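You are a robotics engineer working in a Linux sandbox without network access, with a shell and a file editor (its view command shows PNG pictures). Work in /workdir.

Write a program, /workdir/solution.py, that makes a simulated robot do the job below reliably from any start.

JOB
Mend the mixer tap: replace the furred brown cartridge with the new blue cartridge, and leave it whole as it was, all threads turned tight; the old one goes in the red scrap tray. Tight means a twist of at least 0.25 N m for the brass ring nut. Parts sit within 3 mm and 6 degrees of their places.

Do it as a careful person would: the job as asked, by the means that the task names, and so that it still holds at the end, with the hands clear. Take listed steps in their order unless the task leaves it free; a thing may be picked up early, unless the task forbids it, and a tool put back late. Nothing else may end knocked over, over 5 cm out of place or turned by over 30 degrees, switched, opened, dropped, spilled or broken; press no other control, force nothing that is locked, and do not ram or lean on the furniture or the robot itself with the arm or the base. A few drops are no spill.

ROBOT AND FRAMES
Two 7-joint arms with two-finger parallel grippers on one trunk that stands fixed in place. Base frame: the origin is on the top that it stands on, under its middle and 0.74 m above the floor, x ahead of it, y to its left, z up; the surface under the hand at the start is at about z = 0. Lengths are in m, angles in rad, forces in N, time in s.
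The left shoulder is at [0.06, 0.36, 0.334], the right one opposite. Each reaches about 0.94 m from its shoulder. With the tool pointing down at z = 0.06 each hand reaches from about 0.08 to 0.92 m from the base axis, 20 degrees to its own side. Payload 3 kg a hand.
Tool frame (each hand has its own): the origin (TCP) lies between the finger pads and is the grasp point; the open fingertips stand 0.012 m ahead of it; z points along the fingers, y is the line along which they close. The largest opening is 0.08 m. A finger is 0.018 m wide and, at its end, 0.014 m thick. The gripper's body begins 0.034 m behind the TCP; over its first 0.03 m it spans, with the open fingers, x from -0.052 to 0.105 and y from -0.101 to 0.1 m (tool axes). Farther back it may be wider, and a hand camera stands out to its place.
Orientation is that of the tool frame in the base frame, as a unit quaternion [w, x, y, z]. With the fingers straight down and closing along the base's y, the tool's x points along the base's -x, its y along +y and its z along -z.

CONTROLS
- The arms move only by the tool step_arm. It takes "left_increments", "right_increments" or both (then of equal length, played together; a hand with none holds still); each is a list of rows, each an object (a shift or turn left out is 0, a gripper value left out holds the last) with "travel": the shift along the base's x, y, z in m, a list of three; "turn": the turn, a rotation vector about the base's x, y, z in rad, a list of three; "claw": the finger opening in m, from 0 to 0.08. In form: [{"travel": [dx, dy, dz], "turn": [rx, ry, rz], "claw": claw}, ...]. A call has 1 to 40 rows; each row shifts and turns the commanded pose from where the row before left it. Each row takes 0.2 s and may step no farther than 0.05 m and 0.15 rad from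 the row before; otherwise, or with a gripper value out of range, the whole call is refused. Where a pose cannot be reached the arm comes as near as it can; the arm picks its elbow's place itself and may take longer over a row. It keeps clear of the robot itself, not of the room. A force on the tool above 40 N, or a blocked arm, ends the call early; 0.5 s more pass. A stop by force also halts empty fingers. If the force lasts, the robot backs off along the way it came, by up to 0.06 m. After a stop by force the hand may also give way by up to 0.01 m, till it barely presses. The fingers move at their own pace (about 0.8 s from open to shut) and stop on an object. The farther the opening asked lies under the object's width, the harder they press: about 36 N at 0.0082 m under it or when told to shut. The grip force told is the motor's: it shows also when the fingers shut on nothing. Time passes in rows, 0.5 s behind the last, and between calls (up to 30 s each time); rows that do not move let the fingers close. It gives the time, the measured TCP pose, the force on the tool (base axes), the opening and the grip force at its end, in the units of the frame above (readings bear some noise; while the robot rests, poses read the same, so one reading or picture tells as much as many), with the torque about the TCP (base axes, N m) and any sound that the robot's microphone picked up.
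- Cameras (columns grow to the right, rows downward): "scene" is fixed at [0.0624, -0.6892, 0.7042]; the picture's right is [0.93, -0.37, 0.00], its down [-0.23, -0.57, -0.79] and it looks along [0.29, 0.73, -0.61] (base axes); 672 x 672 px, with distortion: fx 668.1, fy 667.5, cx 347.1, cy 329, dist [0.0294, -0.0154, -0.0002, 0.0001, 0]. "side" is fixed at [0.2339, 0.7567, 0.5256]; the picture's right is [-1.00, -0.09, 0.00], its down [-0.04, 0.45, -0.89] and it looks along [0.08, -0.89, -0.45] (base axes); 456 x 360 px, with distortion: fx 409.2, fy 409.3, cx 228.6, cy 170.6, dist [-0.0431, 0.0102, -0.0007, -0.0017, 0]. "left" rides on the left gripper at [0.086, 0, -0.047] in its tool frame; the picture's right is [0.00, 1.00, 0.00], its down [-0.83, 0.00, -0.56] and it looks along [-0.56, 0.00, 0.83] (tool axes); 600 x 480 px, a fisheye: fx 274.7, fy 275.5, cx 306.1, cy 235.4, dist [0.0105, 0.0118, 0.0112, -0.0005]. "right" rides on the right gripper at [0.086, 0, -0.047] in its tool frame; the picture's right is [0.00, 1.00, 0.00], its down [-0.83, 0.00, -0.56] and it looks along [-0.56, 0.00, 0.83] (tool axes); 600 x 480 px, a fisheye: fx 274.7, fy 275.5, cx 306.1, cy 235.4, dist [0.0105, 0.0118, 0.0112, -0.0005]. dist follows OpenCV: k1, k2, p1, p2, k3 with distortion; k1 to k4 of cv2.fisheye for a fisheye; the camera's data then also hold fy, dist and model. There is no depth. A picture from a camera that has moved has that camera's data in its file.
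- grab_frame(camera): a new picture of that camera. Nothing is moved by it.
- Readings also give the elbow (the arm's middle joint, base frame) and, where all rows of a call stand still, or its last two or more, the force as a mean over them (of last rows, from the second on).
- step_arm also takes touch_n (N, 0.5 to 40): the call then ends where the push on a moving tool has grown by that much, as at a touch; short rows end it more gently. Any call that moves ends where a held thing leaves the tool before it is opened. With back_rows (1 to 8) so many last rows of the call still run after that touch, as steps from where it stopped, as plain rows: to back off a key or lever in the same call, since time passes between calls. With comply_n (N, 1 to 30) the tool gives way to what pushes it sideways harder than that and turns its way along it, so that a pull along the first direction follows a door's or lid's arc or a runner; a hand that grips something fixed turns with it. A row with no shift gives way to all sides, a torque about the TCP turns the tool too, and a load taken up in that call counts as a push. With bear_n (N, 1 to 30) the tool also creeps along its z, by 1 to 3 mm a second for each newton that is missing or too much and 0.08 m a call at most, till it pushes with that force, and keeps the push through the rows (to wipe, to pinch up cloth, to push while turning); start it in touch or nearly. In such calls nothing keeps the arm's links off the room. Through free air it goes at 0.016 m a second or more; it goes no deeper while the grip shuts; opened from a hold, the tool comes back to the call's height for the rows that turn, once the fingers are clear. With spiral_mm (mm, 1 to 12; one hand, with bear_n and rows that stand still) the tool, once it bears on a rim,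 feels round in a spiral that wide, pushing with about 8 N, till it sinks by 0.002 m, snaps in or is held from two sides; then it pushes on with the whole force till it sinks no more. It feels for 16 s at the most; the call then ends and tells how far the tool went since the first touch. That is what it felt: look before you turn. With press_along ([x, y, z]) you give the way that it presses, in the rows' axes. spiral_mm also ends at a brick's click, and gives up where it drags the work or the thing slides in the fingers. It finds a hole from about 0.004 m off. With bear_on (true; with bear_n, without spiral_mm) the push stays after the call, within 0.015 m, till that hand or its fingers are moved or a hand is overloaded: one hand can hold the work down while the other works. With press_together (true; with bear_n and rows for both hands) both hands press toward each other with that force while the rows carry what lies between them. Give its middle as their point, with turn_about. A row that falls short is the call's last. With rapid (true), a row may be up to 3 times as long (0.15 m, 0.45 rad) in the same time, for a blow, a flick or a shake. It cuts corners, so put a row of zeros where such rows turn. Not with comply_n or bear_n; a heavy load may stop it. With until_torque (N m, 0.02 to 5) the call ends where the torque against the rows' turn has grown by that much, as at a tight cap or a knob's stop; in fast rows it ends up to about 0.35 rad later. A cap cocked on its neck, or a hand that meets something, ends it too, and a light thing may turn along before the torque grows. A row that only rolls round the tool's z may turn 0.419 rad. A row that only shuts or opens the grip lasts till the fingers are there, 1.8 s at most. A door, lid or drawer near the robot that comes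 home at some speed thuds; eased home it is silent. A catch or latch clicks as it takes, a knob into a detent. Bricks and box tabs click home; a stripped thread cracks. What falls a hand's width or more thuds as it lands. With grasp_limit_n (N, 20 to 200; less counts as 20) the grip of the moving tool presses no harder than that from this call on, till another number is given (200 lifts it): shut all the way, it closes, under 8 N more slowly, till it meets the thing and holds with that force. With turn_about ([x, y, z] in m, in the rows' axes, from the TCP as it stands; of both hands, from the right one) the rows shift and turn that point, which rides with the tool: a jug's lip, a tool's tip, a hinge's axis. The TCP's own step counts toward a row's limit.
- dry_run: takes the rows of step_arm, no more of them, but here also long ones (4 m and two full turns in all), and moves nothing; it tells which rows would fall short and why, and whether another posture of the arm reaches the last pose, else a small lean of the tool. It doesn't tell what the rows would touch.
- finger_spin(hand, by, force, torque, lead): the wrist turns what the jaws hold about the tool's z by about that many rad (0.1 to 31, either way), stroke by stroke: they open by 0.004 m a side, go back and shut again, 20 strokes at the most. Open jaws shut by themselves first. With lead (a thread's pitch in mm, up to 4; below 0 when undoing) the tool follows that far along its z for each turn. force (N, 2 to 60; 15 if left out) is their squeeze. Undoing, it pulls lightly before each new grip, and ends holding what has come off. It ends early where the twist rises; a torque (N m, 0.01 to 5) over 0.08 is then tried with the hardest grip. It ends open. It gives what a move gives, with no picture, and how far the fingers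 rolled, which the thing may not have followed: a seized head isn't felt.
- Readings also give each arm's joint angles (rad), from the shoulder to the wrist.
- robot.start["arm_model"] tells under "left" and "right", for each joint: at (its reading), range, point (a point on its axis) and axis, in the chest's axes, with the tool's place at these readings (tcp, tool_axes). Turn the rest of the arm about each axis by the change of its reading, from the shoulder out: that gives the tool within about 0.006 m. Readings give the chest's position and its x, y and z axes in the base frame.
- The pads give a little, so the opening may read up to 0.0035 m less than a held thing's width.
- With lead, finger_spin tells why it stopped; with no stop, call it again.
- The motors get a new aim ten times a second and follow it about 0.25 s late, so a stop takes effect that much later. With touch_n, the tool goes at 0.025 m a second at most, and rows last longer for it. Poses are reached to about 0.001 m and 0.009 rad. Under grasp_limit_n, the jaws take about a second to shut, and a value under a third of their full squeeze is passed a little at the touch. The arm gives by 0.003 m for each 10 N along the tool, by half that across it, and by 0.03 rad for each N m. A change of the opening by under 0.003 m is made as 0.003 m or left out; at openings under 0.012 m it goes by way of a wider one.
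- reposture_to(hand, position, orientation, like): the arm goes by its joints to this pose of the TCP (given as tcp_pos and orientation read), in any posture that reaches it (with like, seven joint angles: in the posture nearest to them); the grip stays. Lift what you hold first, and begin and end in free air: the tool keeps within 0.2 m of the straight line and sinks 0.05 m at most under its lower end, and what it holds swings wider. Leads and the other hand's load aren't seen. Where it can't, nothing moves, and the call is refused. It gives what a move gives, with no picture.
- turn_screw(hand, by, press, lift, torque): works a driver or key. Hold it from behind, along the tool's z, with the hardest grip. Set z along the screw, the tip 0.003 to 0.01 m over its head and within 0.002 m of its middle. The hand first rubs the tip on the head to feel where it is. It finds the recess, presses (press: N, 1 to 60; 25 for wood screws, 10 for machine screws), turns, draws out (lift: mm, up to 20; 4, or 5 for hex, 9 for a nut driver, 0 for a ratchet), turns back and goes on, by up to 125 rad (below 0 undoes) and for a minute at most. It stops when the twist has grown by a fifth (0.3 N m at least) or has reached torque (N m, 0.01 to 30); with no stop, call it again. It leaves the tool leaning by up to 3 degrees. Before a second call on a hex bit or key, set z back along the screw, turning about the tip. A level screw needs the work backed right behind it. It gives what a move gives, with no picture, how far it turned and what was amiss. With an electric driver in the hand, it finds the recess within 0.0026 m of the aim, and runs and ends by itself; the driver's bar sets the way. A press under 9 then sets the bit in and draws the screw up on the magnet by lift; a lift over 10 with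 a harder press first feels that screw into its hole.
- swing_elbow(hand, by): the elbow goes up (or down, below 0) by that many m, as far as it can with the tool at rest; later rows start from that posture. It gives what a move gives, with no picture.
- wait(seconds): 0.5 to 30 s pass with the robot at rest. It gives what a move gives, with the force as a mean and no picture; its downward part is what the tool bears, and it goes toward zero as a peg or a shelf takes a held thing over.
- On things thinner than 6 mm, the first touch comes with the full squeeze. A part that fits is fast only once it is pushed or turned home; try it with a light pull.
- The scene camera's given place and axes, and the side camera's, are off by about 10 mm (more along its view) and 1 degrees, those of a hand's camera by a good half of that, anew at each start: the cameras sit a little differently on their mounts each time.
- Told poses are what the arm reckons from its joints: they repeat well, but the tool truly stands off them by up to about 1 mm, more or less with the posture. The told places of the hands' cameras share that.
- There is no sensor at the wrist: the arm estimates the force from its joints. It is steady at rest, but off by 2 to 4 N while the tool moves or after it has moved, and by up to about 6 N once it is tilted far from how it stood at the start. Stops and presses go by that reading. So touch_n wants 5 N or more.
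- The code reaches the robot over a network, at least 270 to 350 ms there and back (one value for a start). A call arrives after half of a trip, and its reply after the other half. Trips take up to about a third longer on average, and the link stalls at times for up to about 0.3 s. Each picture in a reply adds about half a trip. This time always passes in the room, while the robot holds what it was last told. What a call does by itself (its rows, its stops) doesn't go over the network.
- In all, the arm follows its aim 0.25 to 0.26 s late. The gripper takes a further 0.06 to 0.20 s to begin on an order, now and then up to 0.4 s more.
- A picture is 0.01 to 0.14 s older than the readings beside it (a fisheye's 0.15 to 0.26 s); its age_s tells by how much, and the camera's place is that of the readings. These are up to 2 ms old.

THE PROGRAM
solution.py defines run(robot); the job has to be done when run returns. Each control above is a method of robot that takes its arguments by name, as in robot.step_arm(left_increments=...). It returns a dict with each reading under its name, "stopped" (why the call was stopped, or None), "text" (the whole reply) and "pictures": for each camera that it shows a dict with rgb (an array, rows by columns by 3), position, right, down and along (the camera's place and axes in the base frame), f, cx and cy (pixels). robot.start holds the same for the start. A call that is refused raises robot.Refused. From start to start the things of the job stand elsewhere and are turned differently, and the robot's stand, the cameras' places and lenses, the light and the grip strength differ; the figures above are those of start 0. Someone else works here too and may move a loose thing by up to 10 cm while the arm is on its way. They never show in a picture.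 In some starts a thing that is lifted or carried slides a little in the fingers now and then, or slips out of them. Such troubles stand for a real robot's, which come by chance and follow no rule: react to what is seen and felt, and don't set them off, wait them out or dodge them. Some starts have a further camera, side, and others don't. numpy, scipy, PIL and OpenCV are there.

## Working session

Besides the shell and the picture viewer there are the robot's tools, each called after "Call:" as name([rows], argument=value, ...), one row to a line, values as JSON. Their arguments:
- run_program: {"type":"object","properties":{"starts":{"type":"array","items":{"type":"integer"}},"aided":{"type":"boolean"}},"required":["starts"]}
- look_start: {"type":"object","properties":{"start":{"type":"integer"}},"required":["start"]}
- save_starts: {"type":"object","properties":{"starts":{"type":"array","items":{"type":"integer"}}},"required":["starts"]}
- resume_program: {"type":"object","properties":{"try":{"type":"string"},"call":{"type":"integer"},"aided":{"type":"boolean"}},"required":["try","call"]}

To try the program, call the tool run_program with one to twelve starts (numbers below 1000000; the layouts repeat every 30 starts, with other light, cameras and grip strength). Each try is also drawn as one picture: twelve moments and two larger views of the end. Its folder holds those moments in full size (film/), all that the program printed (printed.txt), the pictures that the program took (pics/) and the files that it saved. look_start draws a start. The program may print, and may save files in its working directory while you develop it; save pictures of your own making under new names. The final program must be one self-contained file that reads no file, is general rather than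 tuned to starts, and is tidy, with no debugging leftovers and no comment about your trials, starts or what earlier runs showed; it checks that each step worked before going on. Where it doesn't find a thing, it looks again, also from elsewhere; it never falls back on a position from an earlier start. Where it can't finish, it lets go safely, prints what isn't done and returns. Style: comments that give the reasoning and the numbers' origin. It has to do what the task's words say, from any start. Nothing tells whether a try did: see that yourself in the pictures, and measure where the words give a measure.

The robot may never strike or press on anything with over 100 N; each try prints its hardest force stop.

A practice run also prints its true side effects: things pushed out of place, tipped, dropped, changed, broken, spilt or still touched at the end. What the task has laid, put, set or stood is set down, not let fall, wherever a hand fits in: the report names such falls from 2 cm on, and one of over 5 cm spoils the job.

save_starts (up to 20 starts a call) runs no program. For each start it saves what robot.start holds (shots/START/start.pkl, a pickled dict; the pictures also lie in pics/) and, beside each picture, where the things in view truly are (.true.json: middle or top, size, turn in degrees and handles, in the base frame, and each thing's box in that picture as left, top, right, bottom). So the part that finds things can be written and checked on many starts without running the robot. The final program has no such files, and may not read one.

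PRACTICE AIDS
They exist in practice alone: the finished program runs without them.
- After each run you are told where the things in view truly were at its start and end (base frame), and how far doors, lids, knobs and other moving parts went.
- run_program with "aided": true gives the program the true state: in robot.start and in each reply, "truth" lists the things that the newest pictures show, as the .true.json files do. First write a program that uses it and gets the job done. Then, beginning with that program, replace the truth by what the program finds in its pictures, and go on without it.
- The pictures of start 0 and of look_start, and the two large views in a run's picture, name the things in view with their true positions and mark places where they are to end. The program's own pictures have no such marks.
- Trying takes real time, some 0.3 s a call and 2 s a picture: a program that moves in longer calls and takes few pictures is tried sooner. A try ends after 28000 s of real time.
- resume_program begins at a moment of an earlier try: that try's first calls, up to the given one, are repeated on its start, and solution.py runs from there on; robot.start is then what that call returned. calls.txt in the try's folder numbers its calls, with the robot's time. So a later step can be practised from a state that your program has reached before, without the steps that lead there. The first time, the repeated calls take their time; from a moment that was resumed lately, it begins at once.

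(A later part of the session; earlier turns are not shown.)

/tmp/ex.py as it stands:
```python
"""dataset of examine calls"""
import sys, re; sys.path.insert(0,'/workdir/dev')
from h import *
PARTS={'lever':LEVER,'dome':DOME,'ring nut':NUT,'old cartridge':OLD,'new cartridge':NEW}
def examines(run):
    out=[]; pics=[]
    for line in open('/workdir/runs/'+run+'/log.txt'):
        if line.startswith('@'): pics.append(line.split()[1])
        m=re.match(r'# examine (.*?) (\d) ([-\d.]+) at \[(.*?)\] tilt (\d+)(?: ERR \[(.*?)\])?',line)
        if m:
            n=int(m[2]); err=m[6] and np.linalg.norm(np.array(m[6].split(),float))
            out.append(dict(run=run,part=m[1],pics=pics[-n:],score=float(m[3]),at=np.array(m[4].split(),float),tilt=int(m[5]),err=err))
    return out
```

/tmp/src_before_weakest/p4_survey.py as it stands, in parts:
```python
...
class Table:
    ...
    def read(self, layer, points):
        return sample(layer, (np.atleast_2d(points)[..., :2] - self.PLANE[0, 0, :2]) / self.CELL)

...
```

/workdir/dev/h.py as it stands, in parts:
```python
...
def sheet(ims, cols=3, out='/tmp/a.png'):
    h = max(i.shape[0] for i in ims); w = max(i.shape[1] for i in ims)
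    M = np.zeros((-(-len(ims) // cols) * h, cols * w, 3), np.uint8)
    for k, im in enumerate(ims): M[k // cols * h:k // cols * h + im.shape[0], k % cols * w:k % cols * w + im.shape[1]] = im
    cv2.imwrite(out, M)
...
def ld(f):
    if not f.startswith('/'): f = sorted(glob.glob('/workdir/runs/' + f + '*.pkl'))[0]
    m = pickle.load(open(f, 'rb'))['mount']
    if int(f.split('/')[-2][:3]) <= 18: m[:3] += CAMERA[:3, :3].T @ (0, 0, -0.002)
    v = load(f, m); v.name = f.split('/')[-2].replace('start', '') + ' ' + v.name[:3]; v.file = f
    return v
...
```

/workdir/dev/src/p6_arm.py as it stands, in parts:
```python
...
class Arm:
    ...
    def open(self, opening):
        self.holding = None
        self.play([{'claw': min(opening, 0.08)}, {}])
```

```bash
cd /workdir/runs; awk '/pull_off.*dome/{p=1} p{print} /unscrew/{if(p)exit}' 028_start67/log.txt | cut -c1-210
```

```text
@ 016_pull_off-hover_over_tap_dome
[131.5] r p=[0.2936 0.0324 0.187 ] yaw=-139.9 lean=[-0.   0.4] F=[-1.  -0.7  1. ] Tz=-0.12 w=0.0785 g=0 j7=0.30 
[134.1] r p=[0.2943 0.0323 0.1517] yaw=-139.9 lean=[-0.   0.4] F=[-1.   0.7  0.2] Tz=-0.03 w=0.0785 g=0 j7=0.38 
[136.0] r p=[0.2935 0.0329 0.1518] yaw=-139.9 lean=[-0.3 -0.2] F=[-2.7  3.9  0.8] Tz=-0.06 w=0.0561 g=36 j7=0.40 
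[139.0] r p=[0.2938 0.0323 0.1924] yaw=-139.9 lean=[-0.2 -0.2] F=[-0.3  0.6  0.7] Tz=-0.03 w=0.0561 g=36 j7=0.30 heard: pop
# cheapest 2.3 tilt 0
# placing [ 0.48 -0.29  0.  ] lean 0
[141.2] r p=[0.2935 0.0321 0.2492] yaw=-139.9 lean=[-0.3 -0.1] F=[-0.7 -0.2  0.2] Tz=-0.01 w=0.0561 g=36 j7=0.23 
[146.7] r p=[ 0.4795 -0.2905  0.0654] yaw=179.8 lean=[ 0.1 -0.1] F=[-0.2  0.2  0.5] Tz=-0.03 w=0.0561 g=36 j7=0.28 
@ 017_park-set_down_dome
# held dome 0.3 at [ 0.479 -0.291  0.057] tilt 1 ERR [-0.3  0.2 -0.4]  truetilt 1
[148.3] r p=[ 0.4811 -0.2895  0.0567] yaw=-179.7 lean=[-0.7  0.6] F=[-1.2 -0.4  0.1] Tz=-0.07 w=0.0561 g=36 j7=0.30 
[150.9] r p=[ 0.4819 -0.2895  0.032 ] yaw=-179.7 lean=[-0.6  0.6] F=[-1.   0.2  0.2] Tz=-0.09 w=0.0561 g=36 j7=0.34 stopped in row 9 (right hand): the force on the tool changed by as much as was asked; the comm
[152.2] r p=[ 0.4818 -0.2895  0.0319] yaw=-179.7 lean=[-0.6  0.6] F=[-0.8 -0.2 -0.4] Tz=0.03 w=0.0561 g=36 j7=0.33 stopped in row 2 (right hand): the force on the tool changed by as much as was asked; the comma
[153.9] r p=[ 0.481  -0.2893  0.032 ] yaw=-179.7 lean=[-0.6  0.6] F=[-0.5 -1.  -0.2] Tz=0.02 w=0.0782 g=0 j7=0.34 
[154.9] r p=[ 0.4805 -0.2893  0.0437] yaw=-179.7 lean=[-0.6  0.6] F=[-1.6  0.7 -0.7] Tz=-0.07 w=0.0782 g=0 j7=0.32 
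@ 018_set_down-shake_off_dome
# shake 0.07 0.16
[156.4] r p=[ 0.4817 -0.2893  0.0322] yaw=-179.7 lean=[-0.6  0.6] F=[-0.4  1.1  0.3] Tz=-0.03 w=0.0782 g=0 j7=0.33 
[158.7] r p=[ 0.4821 -0.2895  0.0311] yaw=-180.0 lean=[-1.3  0.1] F=[-2.4  0.   9.8] Tz=-0.07 w=0.0782 g=0 j7=0.36 
[159.7] r p=[ 0.4818 -0.2899  0.0341] yaw=-180.0 lean=[-0.5  0.5] F=[-0.6 -0.2 -0.7] Tz=-0.16 w=0.0782 g=0 j7=0.33 
[161.3] r p=[ 0.4813 -0.2897  0.034 ] yaw=-180.0 lean=[-0.5  0.5] F=[-1.5  0.5  1.1] Tz=-0.12 w=0.0561 g=36 j7=0.33 
[162.8] r p=[ 0.4813 -0.2898  0.0339] yaw=-180.0 lean=[-0.5  0.5] F=[-1.5  0.4  0.8] Tz=-0.13 w=0.0782 g=0 j7=0.33 
[163.9] r p=[ 0.4802 -0.2894  0.044 ] yaw=-180.0 lean=[-0.9  0.5] F=[-1.   1.8  0. ] Tz=-0.09 w=0.0782 g=0 j7=0.33 
@ 019_set_down-shake_off_dome
# shake 0.09 0.15
[165.4] r p=[ 0.4808 -0.2893  0.032 ] yaw=179.9 lean=[-0.9  0.5] F=[-1.3  0.3  0.1] Tz=0.07 w=0.0782 g=0 j7=0.35 
[167.7] r p=[ 0.4807 -0.29    0.031 ] yaw=-179.8 lean=[-1.1  0.2] F=[-2.3 -0.2  9.2] Tz=-0.06 w=0.0782 g=1 j7=0.36 
[168.7] r p=[ 0.4806 -0.2893  0.0331] yaw=-179.9 lean=[-0.8  0.5] F=[-1.1  1.  -0.1] Tz=-0.01 w=0.0782 g=0 j7=0.34 
[170.9] r p=[ 0.4807 -0.2892  0.033 ] yaw=-179.9 lean=[-0.7  0.5] F=[-0.9  1.3  0.2] Tz=-0.01 w=0.0561 g=36 j7=0.34 
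[172.3] r p=[ 0.4807 -0.2892  0.0333] yaw=-179.9 lean=[-0.7  0.5] F=[-1.   0.3  0. ] Tz=-0.06 w=0.0782 g=0 j7=0.34 
[173.3] r p=[ 0.4802 -0.2893  0.0444] yaw=-179.9 lean=[-0.7  0.5] F=[-1.6  0.2 -0.6] Tz=-0.05 w=0.0782 g=0 j7=0.33 
@ 020_set_down-shake_off_dome
# shake 0.09 0.11
[174.9] r p=[ 0.4815 -0.2895  0.0324] yaw=-179.9 lean=[-0.7  0.5] F=[-1.2  0.5  1.3] Tz=-0.02 w=0.0782 g=0 j7=0.34 
[177.2] r p=[ 0.4813 -0.2904  0.0309] yaw=179.9 lean=[-1.3  0.2] F=[-2.8 -0.6 10.3] Tz=-0.14 w=0.0782 g=1 j7=0.36 
[178.5] r p=[ 0.4809 -0.29    0.0338] yaw=-179.8 lean=[-0.6  0.5] F=[-0.1  1.2  0.4] Tz=-0.10 w=0.0782 g=0 j7=0.33 
[180.6] r p=[ 0.4808 -0.2899  0.034 ] yaw=-179.8 lean=[-0.6  0.3] F=[-0.9  0.9  0.3] Tz=-0.08 w=0.0561 g=36 j7=0.33 
[182.2] r p=[ 0.4807 -0.2899  0.0339] yaw=-179.8 lean=[-0.6  0.3] F=[-0.8  1.   0. ] Tz=-0.09 w=0.0782 g=0 j7=0.33 
[183.4] r p=[ 0.4807 -0.2895  0.0442] yaw=-179.8 lean=[-0.6  0.3] F=[-0.1  0.6 -0.8] Tz=-0.15 w=0.0782 g=0 j7=0.32 
@ 021_set_down-shake_off_dome
# shake 0.09 0.13
[184.9] r p=[ 0.4814 -0.2899  0.0321] yaw=-179.7 lean=[-0.6  0.3] F=[-0.3  0.3  0.4] Tz=0.03 w=0.0782 g=0 j7=0.33 
[187.1] r p=[ 0.4816 -0.2898  0.031 ] yaw=-180.0 lean=[-1.1  0.2] F=[-2.4 -0.5  9.6] Tz=-0.15 w=0.0782 g=0 j7=0.35 
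[188.2] r p=[ 0.4802 -0.2897  0.0342] yaw=179.9 lean=[-1.   0.1] F=[-0.9 -0.6 -0.4] Tz=-0.07 w=0.0782 g=0 j7=0.35 
[190.1] r p=[ 0.4808 -0.2898  0.0347] yaw=179.9 lean=[-0.5  0. ] F=[-1.4  0.5  0. ] Tz=-0.05 w=0.0561 g=36 j7=0.33 
[191.6] r p=[ 0.4807 -0.2898  0.0345] yaw=179.9 lean=[-0.5  0. ] F=[-1.5  0.5 -0.2] Tz=-0.06 w=0.0782 g=0 j7=0.33 
[192.6] r p=[ 0.481  -0.2897  0.0444] yaw=180.0 lean=[-0.3  0.5] F=[-1.6 -0.9 -0.3] Tz=-0.11 w=0.0782 g=0 j7=0.31 
@ 022_set_down-shake_off_dome
# shake 0.09 0.12
[194.2] r p=[ 0.4814 -0.2901  0.0323] yaw=-179.5 lean=[-0.5  0.3] F=[-0.8 -0.3 -0.3] Tz=-0.13 w=0.0782 g=0 j7=0.32 
[196.4] r p=[ 0.4817 -0.2898  0.0314] yaw=-179.7 lean=[-1.   0.3] F=[-1.9 -0.7 10. ] Tz=-0.14 w=0.0782 g=0 j7=0.34 
[197.5] r p=[ 0.4814 -0.2899  0.0344] yaw=-179.7 lean=[-0.3  0.6] F=[-1.5 -0.1 -0.1] Tz=-0.09 w=0.0782 g=0 j7=0.31 
[200.0] r p=[ 0.4813 -0.2899  0.0344] yaw=-179.7 lean=[-0.3  0.6] F=[-1.7  0.6  1.1] Tz=-0.08 w=0.0561 g=36 j7=0.31 
[201.5] r p=[ 0.4812 -0.2899  0.0342] yaw=-179.7 lean=[-0.3  0.6] F=[-1.7  0.6  0.8] Tz=-0.08 w=0.0782 g=0 j7=0.31 
[202.6] r p=[ 0.4803 -0.2896  0.0439] yaw=179.8 lean=[-0.5  0.2] F=[-1.1  0.5 -0.8] Tz=-0.04 w=0.0782 g=0 j7=0.32 
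@ 023_set_down-shake_off_dome
# shake 0.08 0.13
[204.1] r p=[ 0.4806 -0.2896  0.0323] yaw=-179.8 lean=[-0.6  0.3] F=[-0.8  0.   0.3] Tz=-0.05 w=0.0782 g=0 j7=0.33 
[206.4] r p=[ 0.4815 -0.29    0.0313] yaw=-179.9 lean=[-1.1  0.3] F=[-3.6 -0.9 10.5] Tz=-0.12 w=0.0782 g=0 j7=0.34 
[207.4] r p=[ 0.48   -0.2894  0.0338] yaw=-180.0 lean=[-0.6  0.6] F=[-1.7  0.4  1.3] Tz=-0.06 w=0.0782 g=0 j7=0.33 
[209.1] r p=[ 0.4804 -0.2897  0.0343] yaw=-180.0 lean=[-0.5  0.5] F=[-2.3  0.1 -0.9] Tz=-0.05 w=0.0561 g=36 j7=0.32 
[210.7] r p=[ 0.4804 -0.2897  0.0341] yaw=-180.0 lean=[-0.5  0.5] F=[-2.2  0.1 -1.1] Tz=-0.07 w=0.0782 g=0 j7=0.32 
[211.7] r p=[ 0.481  -0.2895  0.0442] yaw=-179.9 lean=[-0.5  0.5] F=[-0.9 -0.8 -0.1] Tz=-0.11 w=0.0782 g=0 j7=0.31 
@ 024_set_down-shake_off_dome
# shake 0.08 0.11
[213.3] r p=[ 0.4813 -0.2894  0.0321] yaw=-179.5 lean=[-0.6  0.3] F=[-1.4  0.4  0.5] Tz=-0.10 w=0.0782 g=0 j7=0.33 
[215.6] r p=[ 0.4817 -0.29    0.031 ] yaw=-179.9 lean=[-1.3  0.1] F=[-3.  -0.6  9.4] Tz=-0.16 w=0.0782 g=0 j7=0.35 
[216.6] r p=[ 0.4809 -0.2895  0.0334] yaw=-180.0 lean=[-0.9  0.5] F=[-0.7  0.2 -0.9] Tz=0.02 w=0.0782 g=0 j7=0.33 
[218.8] r p=[ 0.4809 -0.2895  0.0338] yaw=180.0 lean=[-0.8  0.5] F=[ 0.2 -0.5  0. ] Tz=0.03 w=0.0561 g=36 j7=0.33 
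[220.4] r p=[ 0.4809 -0.2895  0.0336] yaw=180.0 lean=[-0.8  0.5] F=[ 0.2 -0.5 -0.4] Tz=0.02 w=0.0782 g=0 j7=0.33 
[221.4] r p=[ 0.4814 -0.29    0.0444] yaw=-179.4 lean=[-0.3  0.3] F=[-1.  -0.5  0. ] Tz=-0.12 w=0.0782 g=0 j7=0.30 
@ 025_set_down-shake_off_dome
# shake 0.08 0.12
[223.0] r p=[ 0.4812 -0.2899  0.0323] yaw=-179.5 lean=[-0.3  0.3] F=[-0.9  0.   1. ] Tz=-0.06 w=0.0782 g=0 j7=0.31 
[225.2] r p=[ 0.4819 -0.2898  0.0312] yaw=179.9 lean=[-1.   0.2] F=[-2.8  0.1 11.1] Tz=-0.07 w=0.0782 g=0 j7=0.34 
[226.2] r p=[ 0.4807 -0.2902  0.0346] yaw=-179.7 lean=[-0.5  0.3] F=[-1.5 -0.5 -0.8] Tz=-0.05 w=0.0782 g=0 j7=0.31 
[228.4] r p=[ 0.4809 -0.2901  0.0342] yaw=-179.7 lean=[-0.5  0.3] F=[-2.1 -0.3 -1. ] Tz=-0.06 w=0.0561 g=37 j7=0.31 
[229.8] r p=[ 0.4808 -0.2899  0.0343] yaw=-179.7 lean=[-0.5  0.3] F=[-2.1 -0.3 -1.3] Tz=-0.07 w=0.0782 g=0 j7=0.31 
[231.1] r p=[ 0.4805 -0.2892  0.0845] yaw=-179.7 lean=[-0.5  0.2] F=[-1.3  1.5 -0.2] Tz=-0.06 w=0.0782 g=0 j7=0.25 
@ 026_park-set_down_dome
# see dome 0.04 at [ 0.494 -0.299  0.023] tilt 0 ERR [ 13.1   1.5 -54. ]  truetilt 4
[233.7] r p=[ 0.4804 -0.2899  0.2504] yaw=-179.7 lean=[-0.5  0.3] F=[-1.7  0.6  0. ] Tz=-0.17 w=0.0782 g=0 j7=0.12 
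[236.9] r p=[0.294  0.0325 0.2028] yaw=176.1 lean=[0.1 0.2] F=[-1.9  0.6 -0.1] Tz=0.01 w=0.0721 g=0 j7=1.03 
@ 027_unscrew-hover_over_tap_ringnut
```

```bash
cd /workdir/dev; grep -l "grasp_limit" *.py; grep -n "grasp_limit" *.py | cut -c1-220; cat d4.py; cd ../runs; for r in 02[1-8]_*; do n=$(awk '/^# shake/{if($3<$4)a++; else b++} END{print a+0"/"b+0}' $r/log.txt 2>/dev/null); g=$(grep -m1 -o "w=0.05[56][0-9] g=[0-9]*" $r/log.txt 2>/dev/null); echo -n "$r $n $g; "; done 2>/dev/null
```

```text
d3.py
e2.py
e3.py
e5.py
e6.py
d3.py:54:            arm.play([{'claw': 0.0}, {}, {}], grasp_limit_n=limit); w = arm.opening
d3.py:65:                        if name == 'regrip': arm.play([{'claw': 0.0}, {}, {}], grasp_limit_n=20); arm.open(DOME.opening)
e2.py:7:    x.rel(h, claw=0.0, hold=2, tag='grip', grasp_limit_n=20)
e2.py:23:    x.rel(h, claw=0.0, hold=2, tag='grip', grasp_limit_n=200); x.pic(h, 'd3')
e3.py:17:    x.rel(h, claw=0.0, hold=2, tag='grip', grasp_limit_n=200); x.pic(h, 'n3')
e5.py:19:    x.rel(h, claw=0.0, hold=2, tag='grip', grasp_limit_n=200); x.pic(h, 'c3')
e6.py:11:    x.rel(h, claw=0.0, hold=2, tag='grip', grasp_limit_n=200); x.pic(h, 'b2')
e6.py:25:    x.rel(h, claw=0.0, hold=2, tag='grip', grasp_limit_n=200); x.pic(h, 'm0')
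def run(robot):
    job = Job(robot); arm = job.arm
    job.helper.move(tool_at((0.24, 0.88, 0.42), job.helper.middle_yaw(np.array([0.24, 0.88, 0.42]))))
    arm.move(tool_at((0.3, 0.0, 0.25), np.pi))
    def dry(*goals):
        return robot.dry_run(right_increments=arm.rows(goals, 0.05))
    r = dry(tool_at((0.3, 0.1, 0.25), np.pi)); print({k: v for k, v in r.items()})
    r = dry(tool_at((0.246, 0.275, 0.25), np.pi)); print({k: v for k, v in r.items()})
    r = dry(tool_at((0.16, -0.3, 0.25), np.pi)); print({k: v for k, v in r.items()})
    ok = dry(tool_at((0.3, 0.1, 0.25), np.pi))['text'][-20:]
    for x, y in ((0.246, 0.275), (0.246, 0.325), (0.2, 0.25), (0.2, 0.325), (0.3, 0.36), (0.15, 0.0), (0.11, 0.0), (0.15, 0.15)):
        out = ''
        for z0 in (0.25, 0.1):
            for yaw in (150, 180, 210, 240, 270, 300, 330, 360, 390):
                try:
                    t = dry(tool_at((0.3, y, z0), yaw * DEG), tool_at((x, y, z0), yaw * DEG), tool_at((x, y, 0.046), yaw * DEG))['text']
                    out += 'o' if 'other arm' in t else 'r' if 'short' in t or 'out of reach' in t else '.'
                except robot.Refused as e: out += 'X'
            out += ' '
        print(x, y, out)
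021_start0 0/1 w=0.0561 g=36; 021_start16 0/1 w=0.0562 g=28; 021_start3 0/1 w=0.0562 g=40; 021_start5 0/1 w=0.0563 g=36; 022_start0 0/0 w=0.0561 g=36; 022_start1 0/0 w=0.0560 g=37; 022_start32 0/0 w=0.0561 g=44; 022_start4 0/0 w=0.0562 g=36; 022_start46 0/0 w=0.0563 g=37; 022_start7 0/0 w=0.0560 g=37; 023_start0 0/0 ; 023_start1 0/0 ; 023_start2 0/1 w=0.0562 g=35; 023_start4 0/0 w=0.0560 g=35; 023_start5 0/0 ; 023_start6 1/1 w=0.0563 g=34; 023_start7 1/2 w=0.0560 g=37; 023_start9 0/1 w=0.0562 g=32; 024_start30 0/1 w=0.0561 g=42; 024_start31 1/1 w=0.0561 g=34; 024_start33 0/1 w=0.0562 g=35; 024_start34 0/1 w=0.0563 g=30; 024_start35 0/1 w=0.0561 g=36; 024_start36 0/1 w=0.0563 g=30; 024_start37 3/1 w=0.0561 g=41; 024_start38 1/1 w=0.0562 g=29; 024_start39 2/1 w=0.0563 g=28; 024_start40 0/1 w=0.0560 g=45; 024_start41 0/1 w=0.0561 g=45; 024_start42 0/1 w=0.0561 g=28; 025_start30 0/0 w=0.0561 g=41; 025_start35 6/7 w=0.0561 g=36; 025_start43 0/0 ; 025_start44 1/4 w=0.0562 g=37; 025_start45 0/1 w=0.0563 g=34; 025_start47 0/0 ; 025_start48 0/0 ; 025_start49 0/0 ; 026_start30  ; 026_start35  ; 027_start43 0/0 w=0.0562 g=43; 027_start45 0/1 w=0.0563 g=34; 027_start47 0/0 ; 027_start48 0/0 ; 027_start49 0/0 ; 027_start61 1/1 w=0.0561 g=38; 028_start60 0/1 w=0.0561 g=41; 028_start62 0/1 w=0.0562 g=40; 028_start63 0/1 w=0.0562 g=34; 028_start64 1/1 w=0.0562 g=37; 028_start65 0/1 w=0.0563 g=33; 028_start66 1/1 w=0.0561 g=34; 028_start67 8/0 w=0.0561 g=36; 028_start68 0/1 w=0.0563 g=41; 028_start69 0/1 w=0.0561 g=41; 028_start70 0/4 w=0.0563 g=34; 028_start71 0/1 w=0.0563 g=38; 028_start77 0/1 w=0.0562 g=43; 
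```

```bash
cd /workdir/dev; cat > /tmp/v3.py <<'EOF'
exec(open('/tmp/ex.py').read())
ims=[]
for k in ('017','018','022','026'):
    v=ld('028_start67/'+k); print(v.truth.get('chrome dome'), v.tool[:3,3])
    im=np.clip(v.rgb*min(2.5,110/v.rgb.mean()),0,255).astype(np.uint8)[200:440,130:480,::-1]
    ims.append(cv2.resize(im,None,fx=2,fy=2,interpolation=cv2.INTER_CUBIC))
sheet(ims,2)
EOF
python /tmp/v3.py
```

```text
{'name': 'chrome dome', 'centre': [0.479, -0.291, 0.057], 'size': [0.056, 0.056, 0.046], 'yaw': -121.0, 'tilt': 1, 'foot_top_z': [0.034, 0.08]} [ 0.4795 -0.2905  0.0654]
{'name': 'chrome dome', 'centre': [0.481, -0.3, 0.036], 'size': [0.056, 0.056, 0.046], 'yaw': -120.0, 'tilt': 3, 'foot_top_z': [0.011, 0.061]} [ 0.4805 -0.2893  0.0437]
{'name': 'chrome dome', 'centre': [0.481, -0.3, 0.038], 'size': [0.056, 0.056, 0.046], 'yaw': -121.0, 'tilt': 4, 'foot_top_z': [0.012, 0.063]} [ 0.481  -0.2897  0.0444]
{'name': 'chrome dome', 'centre': [0.481, -0.3, 0.077], 'size': [0.056, 0.056, 0.046], 'yaw': -122.0, 'tilt': 4, 'foot_top_z': [0.052, 0.103]} [ 0.4805 -0.2892  0.0845]
```

View /tmp/a.png

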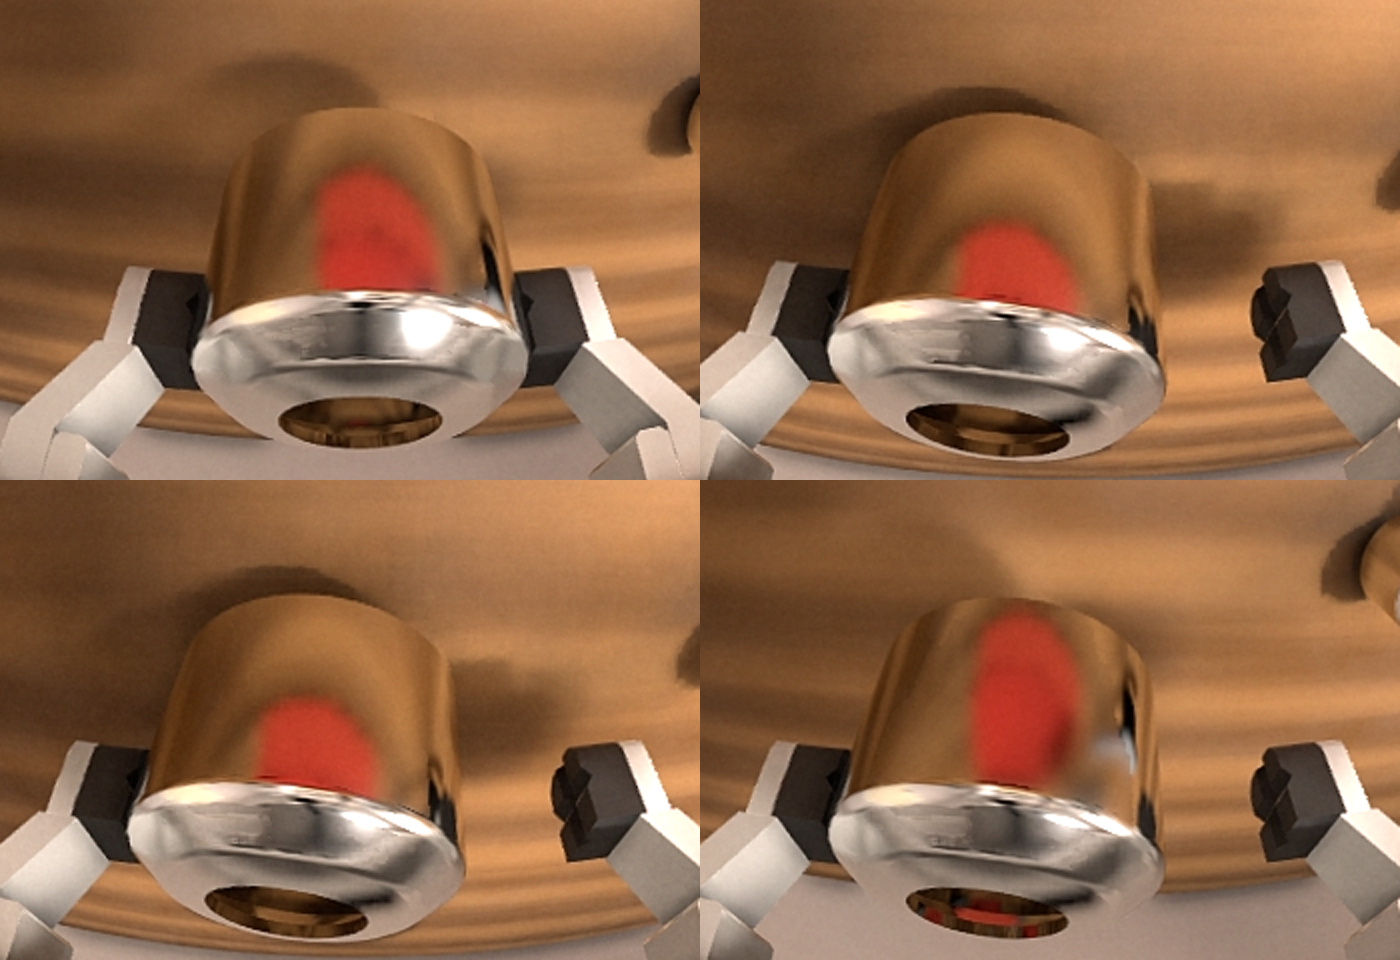

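```bash
cd /workdir/dev; cat d3.py dbase.py; cd ../runs; ls -d 01* | tr '\n' ' '; for r in 01[5-9]*; do echo "== $r"; head -c 1500 $r/printed.txt; done
```

```text
TN = {LEVER: 'chrome lever', DOME: 'chrome dome', NUT: 'brass ring nut', OLD: 'furred brown cartridge', NEW: 'blue cartridge'}
def _spot(self, part, view):
    t = TRUTH[TN[part]]; c = np.array(t['centre']); log('truth', {k: v for k, v in t.items() if k != 'box'})
    yaw = t['yaw'] * DEG
    if part is NEW:
        yaw -= np.pi / 2
        return upright(*(c - 0.0017 * toward(yaw))[:2], t['foot_top_z'][0], yaw)
    if part is LEVER:
        R = upright(0, 0, 0, yaw) @ frame(turn=(0, t['tilt'] * DEG, 0))
        p = c - R[:3, :3] @ np.array([0.038, 0, 0.012]); p[2] = 0.016 * np.sin(t['tilt'] * DEG)
        return frame(p) @ R
    return upright(*c[:2], t['foot_top_z'][0], yaw)
Job.spot = _spot
Job.in_hand = lambda self, part, view: None
_l2 = Arm.look
def _look3(self):
    import sys
    f = sys._getframe(1); names = []; part = ''
    while f.f_code.co_name not in ('mend', 'run'):
        names.append(f.f_code.co_name); part = part or getattr(f.f_locals.get('part'), 'name', ''); f = f.f_back
    self.tag = '-'.join(names[::-1][:2]) + '_' + part.replace(' ', '')
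    return _l2(self)
Arm.look = _look3


def tr(job, part, keep=False):
    rep = job.arm.robot.grab_frame(camera='right'); _truth(rep); return TRUTH[TN[part]]
def run(robot):
    job = Job(robot); arm = job.arm; rng = np.random.default_rng(int(1e4 * arm.place[0]))
    try:
        job.survey(); job.lying[NEW] = job.spot(NEW, None)
        out = []
        for k in range(6):
            job.pull_off(LEVER, (0, np.pi))
            arm.settle(job.offer(LEVER, LEVER.mouth + 0.003)); arm.sounds = ''
            arm.feel(-(LEVER.mouth - LEVER.seat + 0.006) * UP, pace=2.5 * MM)
            if k % 2 == 0 or (arm.pose @ job.held)[2, 3] - LEVER.seat > 0.004: arm.press(25 if k % 2 == 0 else 12)
            a = arm.sounds; arm.sounds = ''
            arm.open(LEVER.opening); arm.move(shifted(arm.aim, 0.028 * UP)); b = arm.sounds; arm.sounds = ''
            t1 = tr(job, LEVER)['tilt']
            arm.play([{'claw': 0.0}, {}]); arm.feel(-0.015 * UP, pace=2.5 * MM); z0 = arm.place[2]; arm.press(25); z1 = arm.place[2]
            arm.move(shifted(arm.aim, 0.03 * UP)); arm.open(0.054)
            t = tr(job, LEVER)
            out.append('%s/%s/%d>%s/%d %.1f %.1f' % (a[7:], b[7:], t1, arm.sounds[7:], t['tilt'], z0 * 1000 - 200, z1 * 1000 - 200))
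        print(' | '.join(out))
        job.pull_off(LEVER, (0, np.pi)); job.park(LEVER)
        job.pull_off(DOME, np.arange(-90, 270, 30) * DEG); job.park(DOME)
        stuck = []
        for k in range(30):
            c = np.array(tr(job, DOME)['centre']) if k == 0 else np.array(t['centre'])
            tool = tool_at((c[0] + rng.normal() * 0.001, c[1] + rng.normal() * 0.001, DOME.grip), np.pi + rng.uniform(-.3, .3))
            arm.move(tool)
            limit = (200, 20)[k % 2]
            arm.play([{'claw': 0.0}, {}, {}], grasp_limit_n=limit); w = arm.opening
            arm.move(shifted(arm.aim, 0.015 * UP)); arm.move(shifted(arm.aim, -0.0152 * UP))
            arm.open(DOME.opening); arm.move(shifted(arm.aim, 0.012 * UP))
            t = tr(job, DOME)
            if t['centre'][2] > 0.026:
                res = [limit, w]
                for name in ('wait', 'push', 'regrip', 'twist'):
                    if name == 'wait': arm.play([{}] * 10)
                    else:
                        arm.move(shifted(arm.aim, -0.012 * UP))
                        if name == 'push': arm.move(shifted(arm.aim, -0.006 * UP)); arm.move(shifted(arm.aim, 0.006 * UP))
                        if name == 'regrip': arm.play([{'claw': 0.0}, {}, {}], grasp_limit_n=20); arm.open(DOME.opening)
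                        if name == 'twist': arm.spin(0.5); arm.spin(-0.5)
                        arm.move(shifted(arm.aim, 0.012 * UP))
                    t = tr(job, DOME); res.append((name, t['centre'][2]))
                    if t['centre'][2] < 0.026: break
                stuck.append(res)
        print('stuck', stuck)
    except Trouble as e:
        import traceback
        print('TROUBLE', e, [f.name for f in traceback.extract_tb(e.__traceback__)], job.arm.place, out)
TN = {LEVER: 'chrome lever', DOME: 'chrome dome', NUT: 'brass ring nut', OLD: 'furred brown cartridge', NEW: 'blue cartridge'}
def _spot(self, part, view):
    t = TRUTH[TN[part]]; c = np.array(t['centre']); log('truth', {k: v for k, v in t.items() if k != 'box'})
    yaw = t['yaw'] * DEG
    if part is NEW:
        yaw -= np.pi / 2
        return upright(*(c - 0.0017 * toward(yaw))[:2], t['foot_top_z'][0], yaw)
    if part is LEVER:
        R = upright(0, 0, 0, yaw) @ frame(turn=(0, t['tilt'] * DEG, 0))
        p = c - R[:3, :3] @ np.array([0.038, 0, 0.012]); p[2] = 0.016 * np.sin(t['tilt'] * DEG)
        return frame(p) @ R
    return upright(*c[:2], t['foot_top_z'][0], yaw)
Job.spot = _spot
Job.in_hand = lambda self, part, view: None
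_l2 = Arm.look
def _look3(self):
    import sys
    f = sys._getframe(1); names = []; part = ''
    while f.f_code.co_name not in ('mend', 'run'):
        names.append(f.f_code.co_name); part = part or getattr(f.f_locals.get('part'), 'name', ''); f = f.f_back
    self.tag = '-'.join(names[::-1][:2]) + '_' + part.replace(' ', '')
    return _l2(self)
Arm.look = _look3

010_start3 011_start3 012_start1 013_start1 014_start1 015_start1 016_start0 016_start11 016_start12 016_start14 016_start15 016_start16 016_start17 016_start19 016_start2 016_start4 016_start5 016_start6 017_start0 017_start16 018_start0 018_start1 018_start10 018_start11 018_start2 018_start3 018_start4 018_start5 018_start6 018_start7 018_start8 018_start9 019_start1 019_start2 019_start32 019_start34 019_start4 019_start7 == 015_start1
[4.5] go left p=[0.3008 0.6795 0.3997] yaw=-125.0 z=[ 0.002  0.001 -1.   ] F=[2.6, -0.8, -0.6] T=[0.2, 0.27, -0.14] w=0.08 g=0.1 j7=0.258 
[6.6] start right p=[ 0.48   -0.3601  0.2505] yaw=179.7 z=[ 0.004  0.004 -1.   ] F=[-1.9, 1.4, 0.7] T=[0.01, -0.07, 0.05] w=0.08 g=0.1 j7=0.007 
every row is in reach
right hand would fall short: row 1 (row 1: the arm would meet the robot's body; short by 0.151 m and 0.0 rad; no clear posture reaches the last pose from here)
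right hand would fall short: row 1 (row 1: the arm would meet the robot's body; short by 0.094 m and 0.0 rad; no clear posture reaches the last pose from here; it does with the tool turned by [-0.367, 0.367, 0.0] rad about the base axes)
right hand would fall short: row 1 (row 1: joint 4 at its end (1 is at the shoulder); short by 0.057 m and 0.0 rad; another posture of the arm reaches the last pose)
right hand would fall short: row 1 (row 1: joint 4 at its end (1 is at the shoulder); short by 0.027 m and 0.0 rad; another posture of the arm reaches the last pose)
rel 0 z 0.05 lean 0 min r 0.235 right hand would fall short: row 1 (row 1: joint 4 at its end (1 is at the shoulder); short by 0.027 m and 0.0 rad; another posture of the arm reaches the last pose)
rel 0 z 0.05 lean 15 min r 0.200 right hand would fall short: row 1 (row 1: the arm would meet the robot's body; short by 0.008 m and 0.0 rad; another posture of the arm reaches the last pose)
rel 0 z 0.05 lean 30 min r 0.166 right hand would fall short: row 1 (row == 016_start0
== 016_start11
== 016_start12
== 016_start14
== 016_start15
== 016_start16
Traceback (most recent call last):
  File "solution.py", line 532, in run
    arm.move(tool_at(place, arm.middle_yaw(place) + (k * 48 - 120) * DEG)); arm.tag = 'calib'; arm.look()
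    ~~~~~~~~^^^^^^^^^^^^^^^^^^^^^^^^^^^^^^^^^^^^^^^^^^^^^^^^^^^^^^^^^^^^^^
  File "solution.py", line 454, in move
    if self.play(rows):
       ~~~~~~~~~^^^^^^
  File "solution.py", line 429, in play
    raise Trouble('a pose was out of reach')
<run_path>.Trouble: a pose was out of reach
== 016_start17
== 016_start19
== 016_start2
== 016_start4
== 016_start5
== 016_start6
== 017_start0
TROUBLE a pose was out of reach ['run', 'mend', 'park', 'set_down', 'travel', 'move', 'play'] [0.1495 0.1317 0.2501] 61.1
Traceback (most recent call last):
  File "solution.py", line 1083, in run
    job.mend(); print('finished')
    ~~~~~~~~^^
  File "solution.py", line 1017, in mend
    self.park(LEVER)
    ~~~~~~~~~^^^^^^^
  File "solution.py", line 939, in park
    self.set_down(part, pose)
    ~~~~~~~~~~~~~^^^^^^^^^^^^
  File "solution.py", line 927, in set_down
    self.travel(shifted(tool, 0.025 * UP))
    ~~~~~~~~~~~^^^^^^^^^^^^^^^^^^^^^^^^^^^
  File "solution.py", line 730, in travel
    self.arm.move(over[1], goal, opening=opening)
    ~~~~~~~~~~~~~^^^^^^^^^^^^^^^^^^^^^^^^^^^^^^^^
  File "solution.py", line 645, in move
    if self.play(rows):
       ~~~~~~~~~^^^^^^
  File "solution.py", line 620, in play
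    raise Trouble('a pose was out of reach')
<run_path>.Trouble: a pose was out of reach

During handling of the above exception, another exception occurred:

Traceback (most recent call last):
  File "solution.py", line 1091, in run
    job.look_from(np.array([here[0] + d[0], here[1] + d[1], 0.27]))
    ~~~~~~~~~~~~~^^^^^^^^^^^^^^^^^^^^^^^^^^^^^^^^^^^^^^^^^^^^^^^^^^
  File "solution.py", line 737, in look_from
    self.travel(tool_at(place, np.pi if == 017_start16
finished
== 018_start0
finished
== 018_start1
finished
== 018_start10
finished
== 018_start11
finished
== 018_start2
stop: lies
== 018_start3
Trouble the hand met something on its way ring nut ['fit', 'settle', 'move'] [0.334 0.013 0.186] ([0.337, 0.012, 0.181], 117.0, 17, [0.158, 0.204])
== 018_start4
finished
== 018_start5
TROUBLE a pose was out of reach ['run', 'mend', '_after_drop', 'travel', 'move', 'play'] [0.2549 0.2404 0.2496]
== 018_start6
finished
== 018_start7
finished
== 018_start8
Trouble the hand met something on its way ring nut ['fit', 'settle', 'move'] [ 0.318 -0.053  0.186] ([0.319, -0.055, 0.181], 95.0, 19, [0.157, 0.204])
== 018_start9
finished
== 019_start1
snap//0>/0 4.6 4.5 | //0>snap/0 5.8 4.6 | snap//0>/0 4.7 4.6 | //0>snap/0 5.8 4.5 | snap//0>/0 4.7 4.6 | //0>snap/0 5.9 4.6
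TROUBLE the hand met something on its way ['run', 'move'] [ 0.5404 -0.2919  0.0321] ['snap//0>/0 4.6 4.5', '//0>snap/0 5.8 4.6', 'snap//0>/0 4.7 4.6', '//0>snap/0 5.8 4.5', 'snap//0>/0 4.7 4.6', '//0>snap/0 5.9 4.6']
== 019_start2
TROUBLE the hand met something on its way ['run', 'move'] [0.3295 0.1291 0.2165] []
== 019_start32
snap//0>pop/0 0.9 0.8 | //0>snap/0 5.5 4.3 | snap//0>pop/0 0.8 -0.3 | //0>snap/0 5.4 4.2 | snap//0>/0 4.3 4.2 | //0>snap/0 5.5 4.2
TROUBLE the hand met something on its way ['run', 'move'] [ 0.5211 -0.3227  0.0317] ['snap//0>pop/0 0.9 0.8', '//0>snap/0 5.5 4.3', 'snap//0>pop/0 0.8 -0.3', '//0>snap/0 5.4 4.2', 'snap//0>/0 4.3 4.2', '//0>snap/0 5.5 4.2']
== 019_start34
snap//0>/0 5.2 5.2 | //0>snap/0 6.2 5.1 | snap//0>/0 5.1 5.1 | //0>snap/0 6.2 5.1 | snap//0>pop/0 1.7 -2.9 | //0>snap/0 6.4 5.1
stuck [[20, 0.0563, ('wait', 0.035), ('push', 0.023)], [20, 0.0565, ('wait', 0.034), ('push', 0.035), ('regrip', 0.023)]]
== 019_start4
snap//0>/0 4.8 4.8 | //0>snap/0 5.9 4.7 | snap//0>/0 4.7 4.6 | //0>snap/0 5.9 4.8 | snap//0>/0 4.7 4.6 | //0>snap/0 6.0 5.6
TROUBLE the hand met something on its way ['run', 'move'] [ 0.5088 -0.3312  0.0323] ['snap//0>/0 4.8 4.8', '//0>snap/0 5.9 4.7', 'snap//0>/0 4.7 4.6', '//0>snap/0 5.9 4.8', 'snap//0>/0 4.7 4.6', '//0>snap/0 6.0 5.6']
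== 019_start7
snap//0>/0 4.3 4.2 | //0>snap/0 5.8 4.7 | snap//0>/0 4.7 4.6 | //0>snap/0 5.7 4.4 | /snap/0>/0 4.6 4.5 | //0>snap/0 5.8 4.5
TROUBLE the hand met something on its way ['run', 'move'] [ 0.4733 -0.2783  0.032 ] ['snap//0>/0 4.3 4.2', '//0>snap/0 5.8 4.7', 'snap//0>/0 4.7 4.6', '//0>snap/0 5.7 4.4', '/snap/0>/0 4.6 4.5', '//0>snap/0 5.8 4.5']
```

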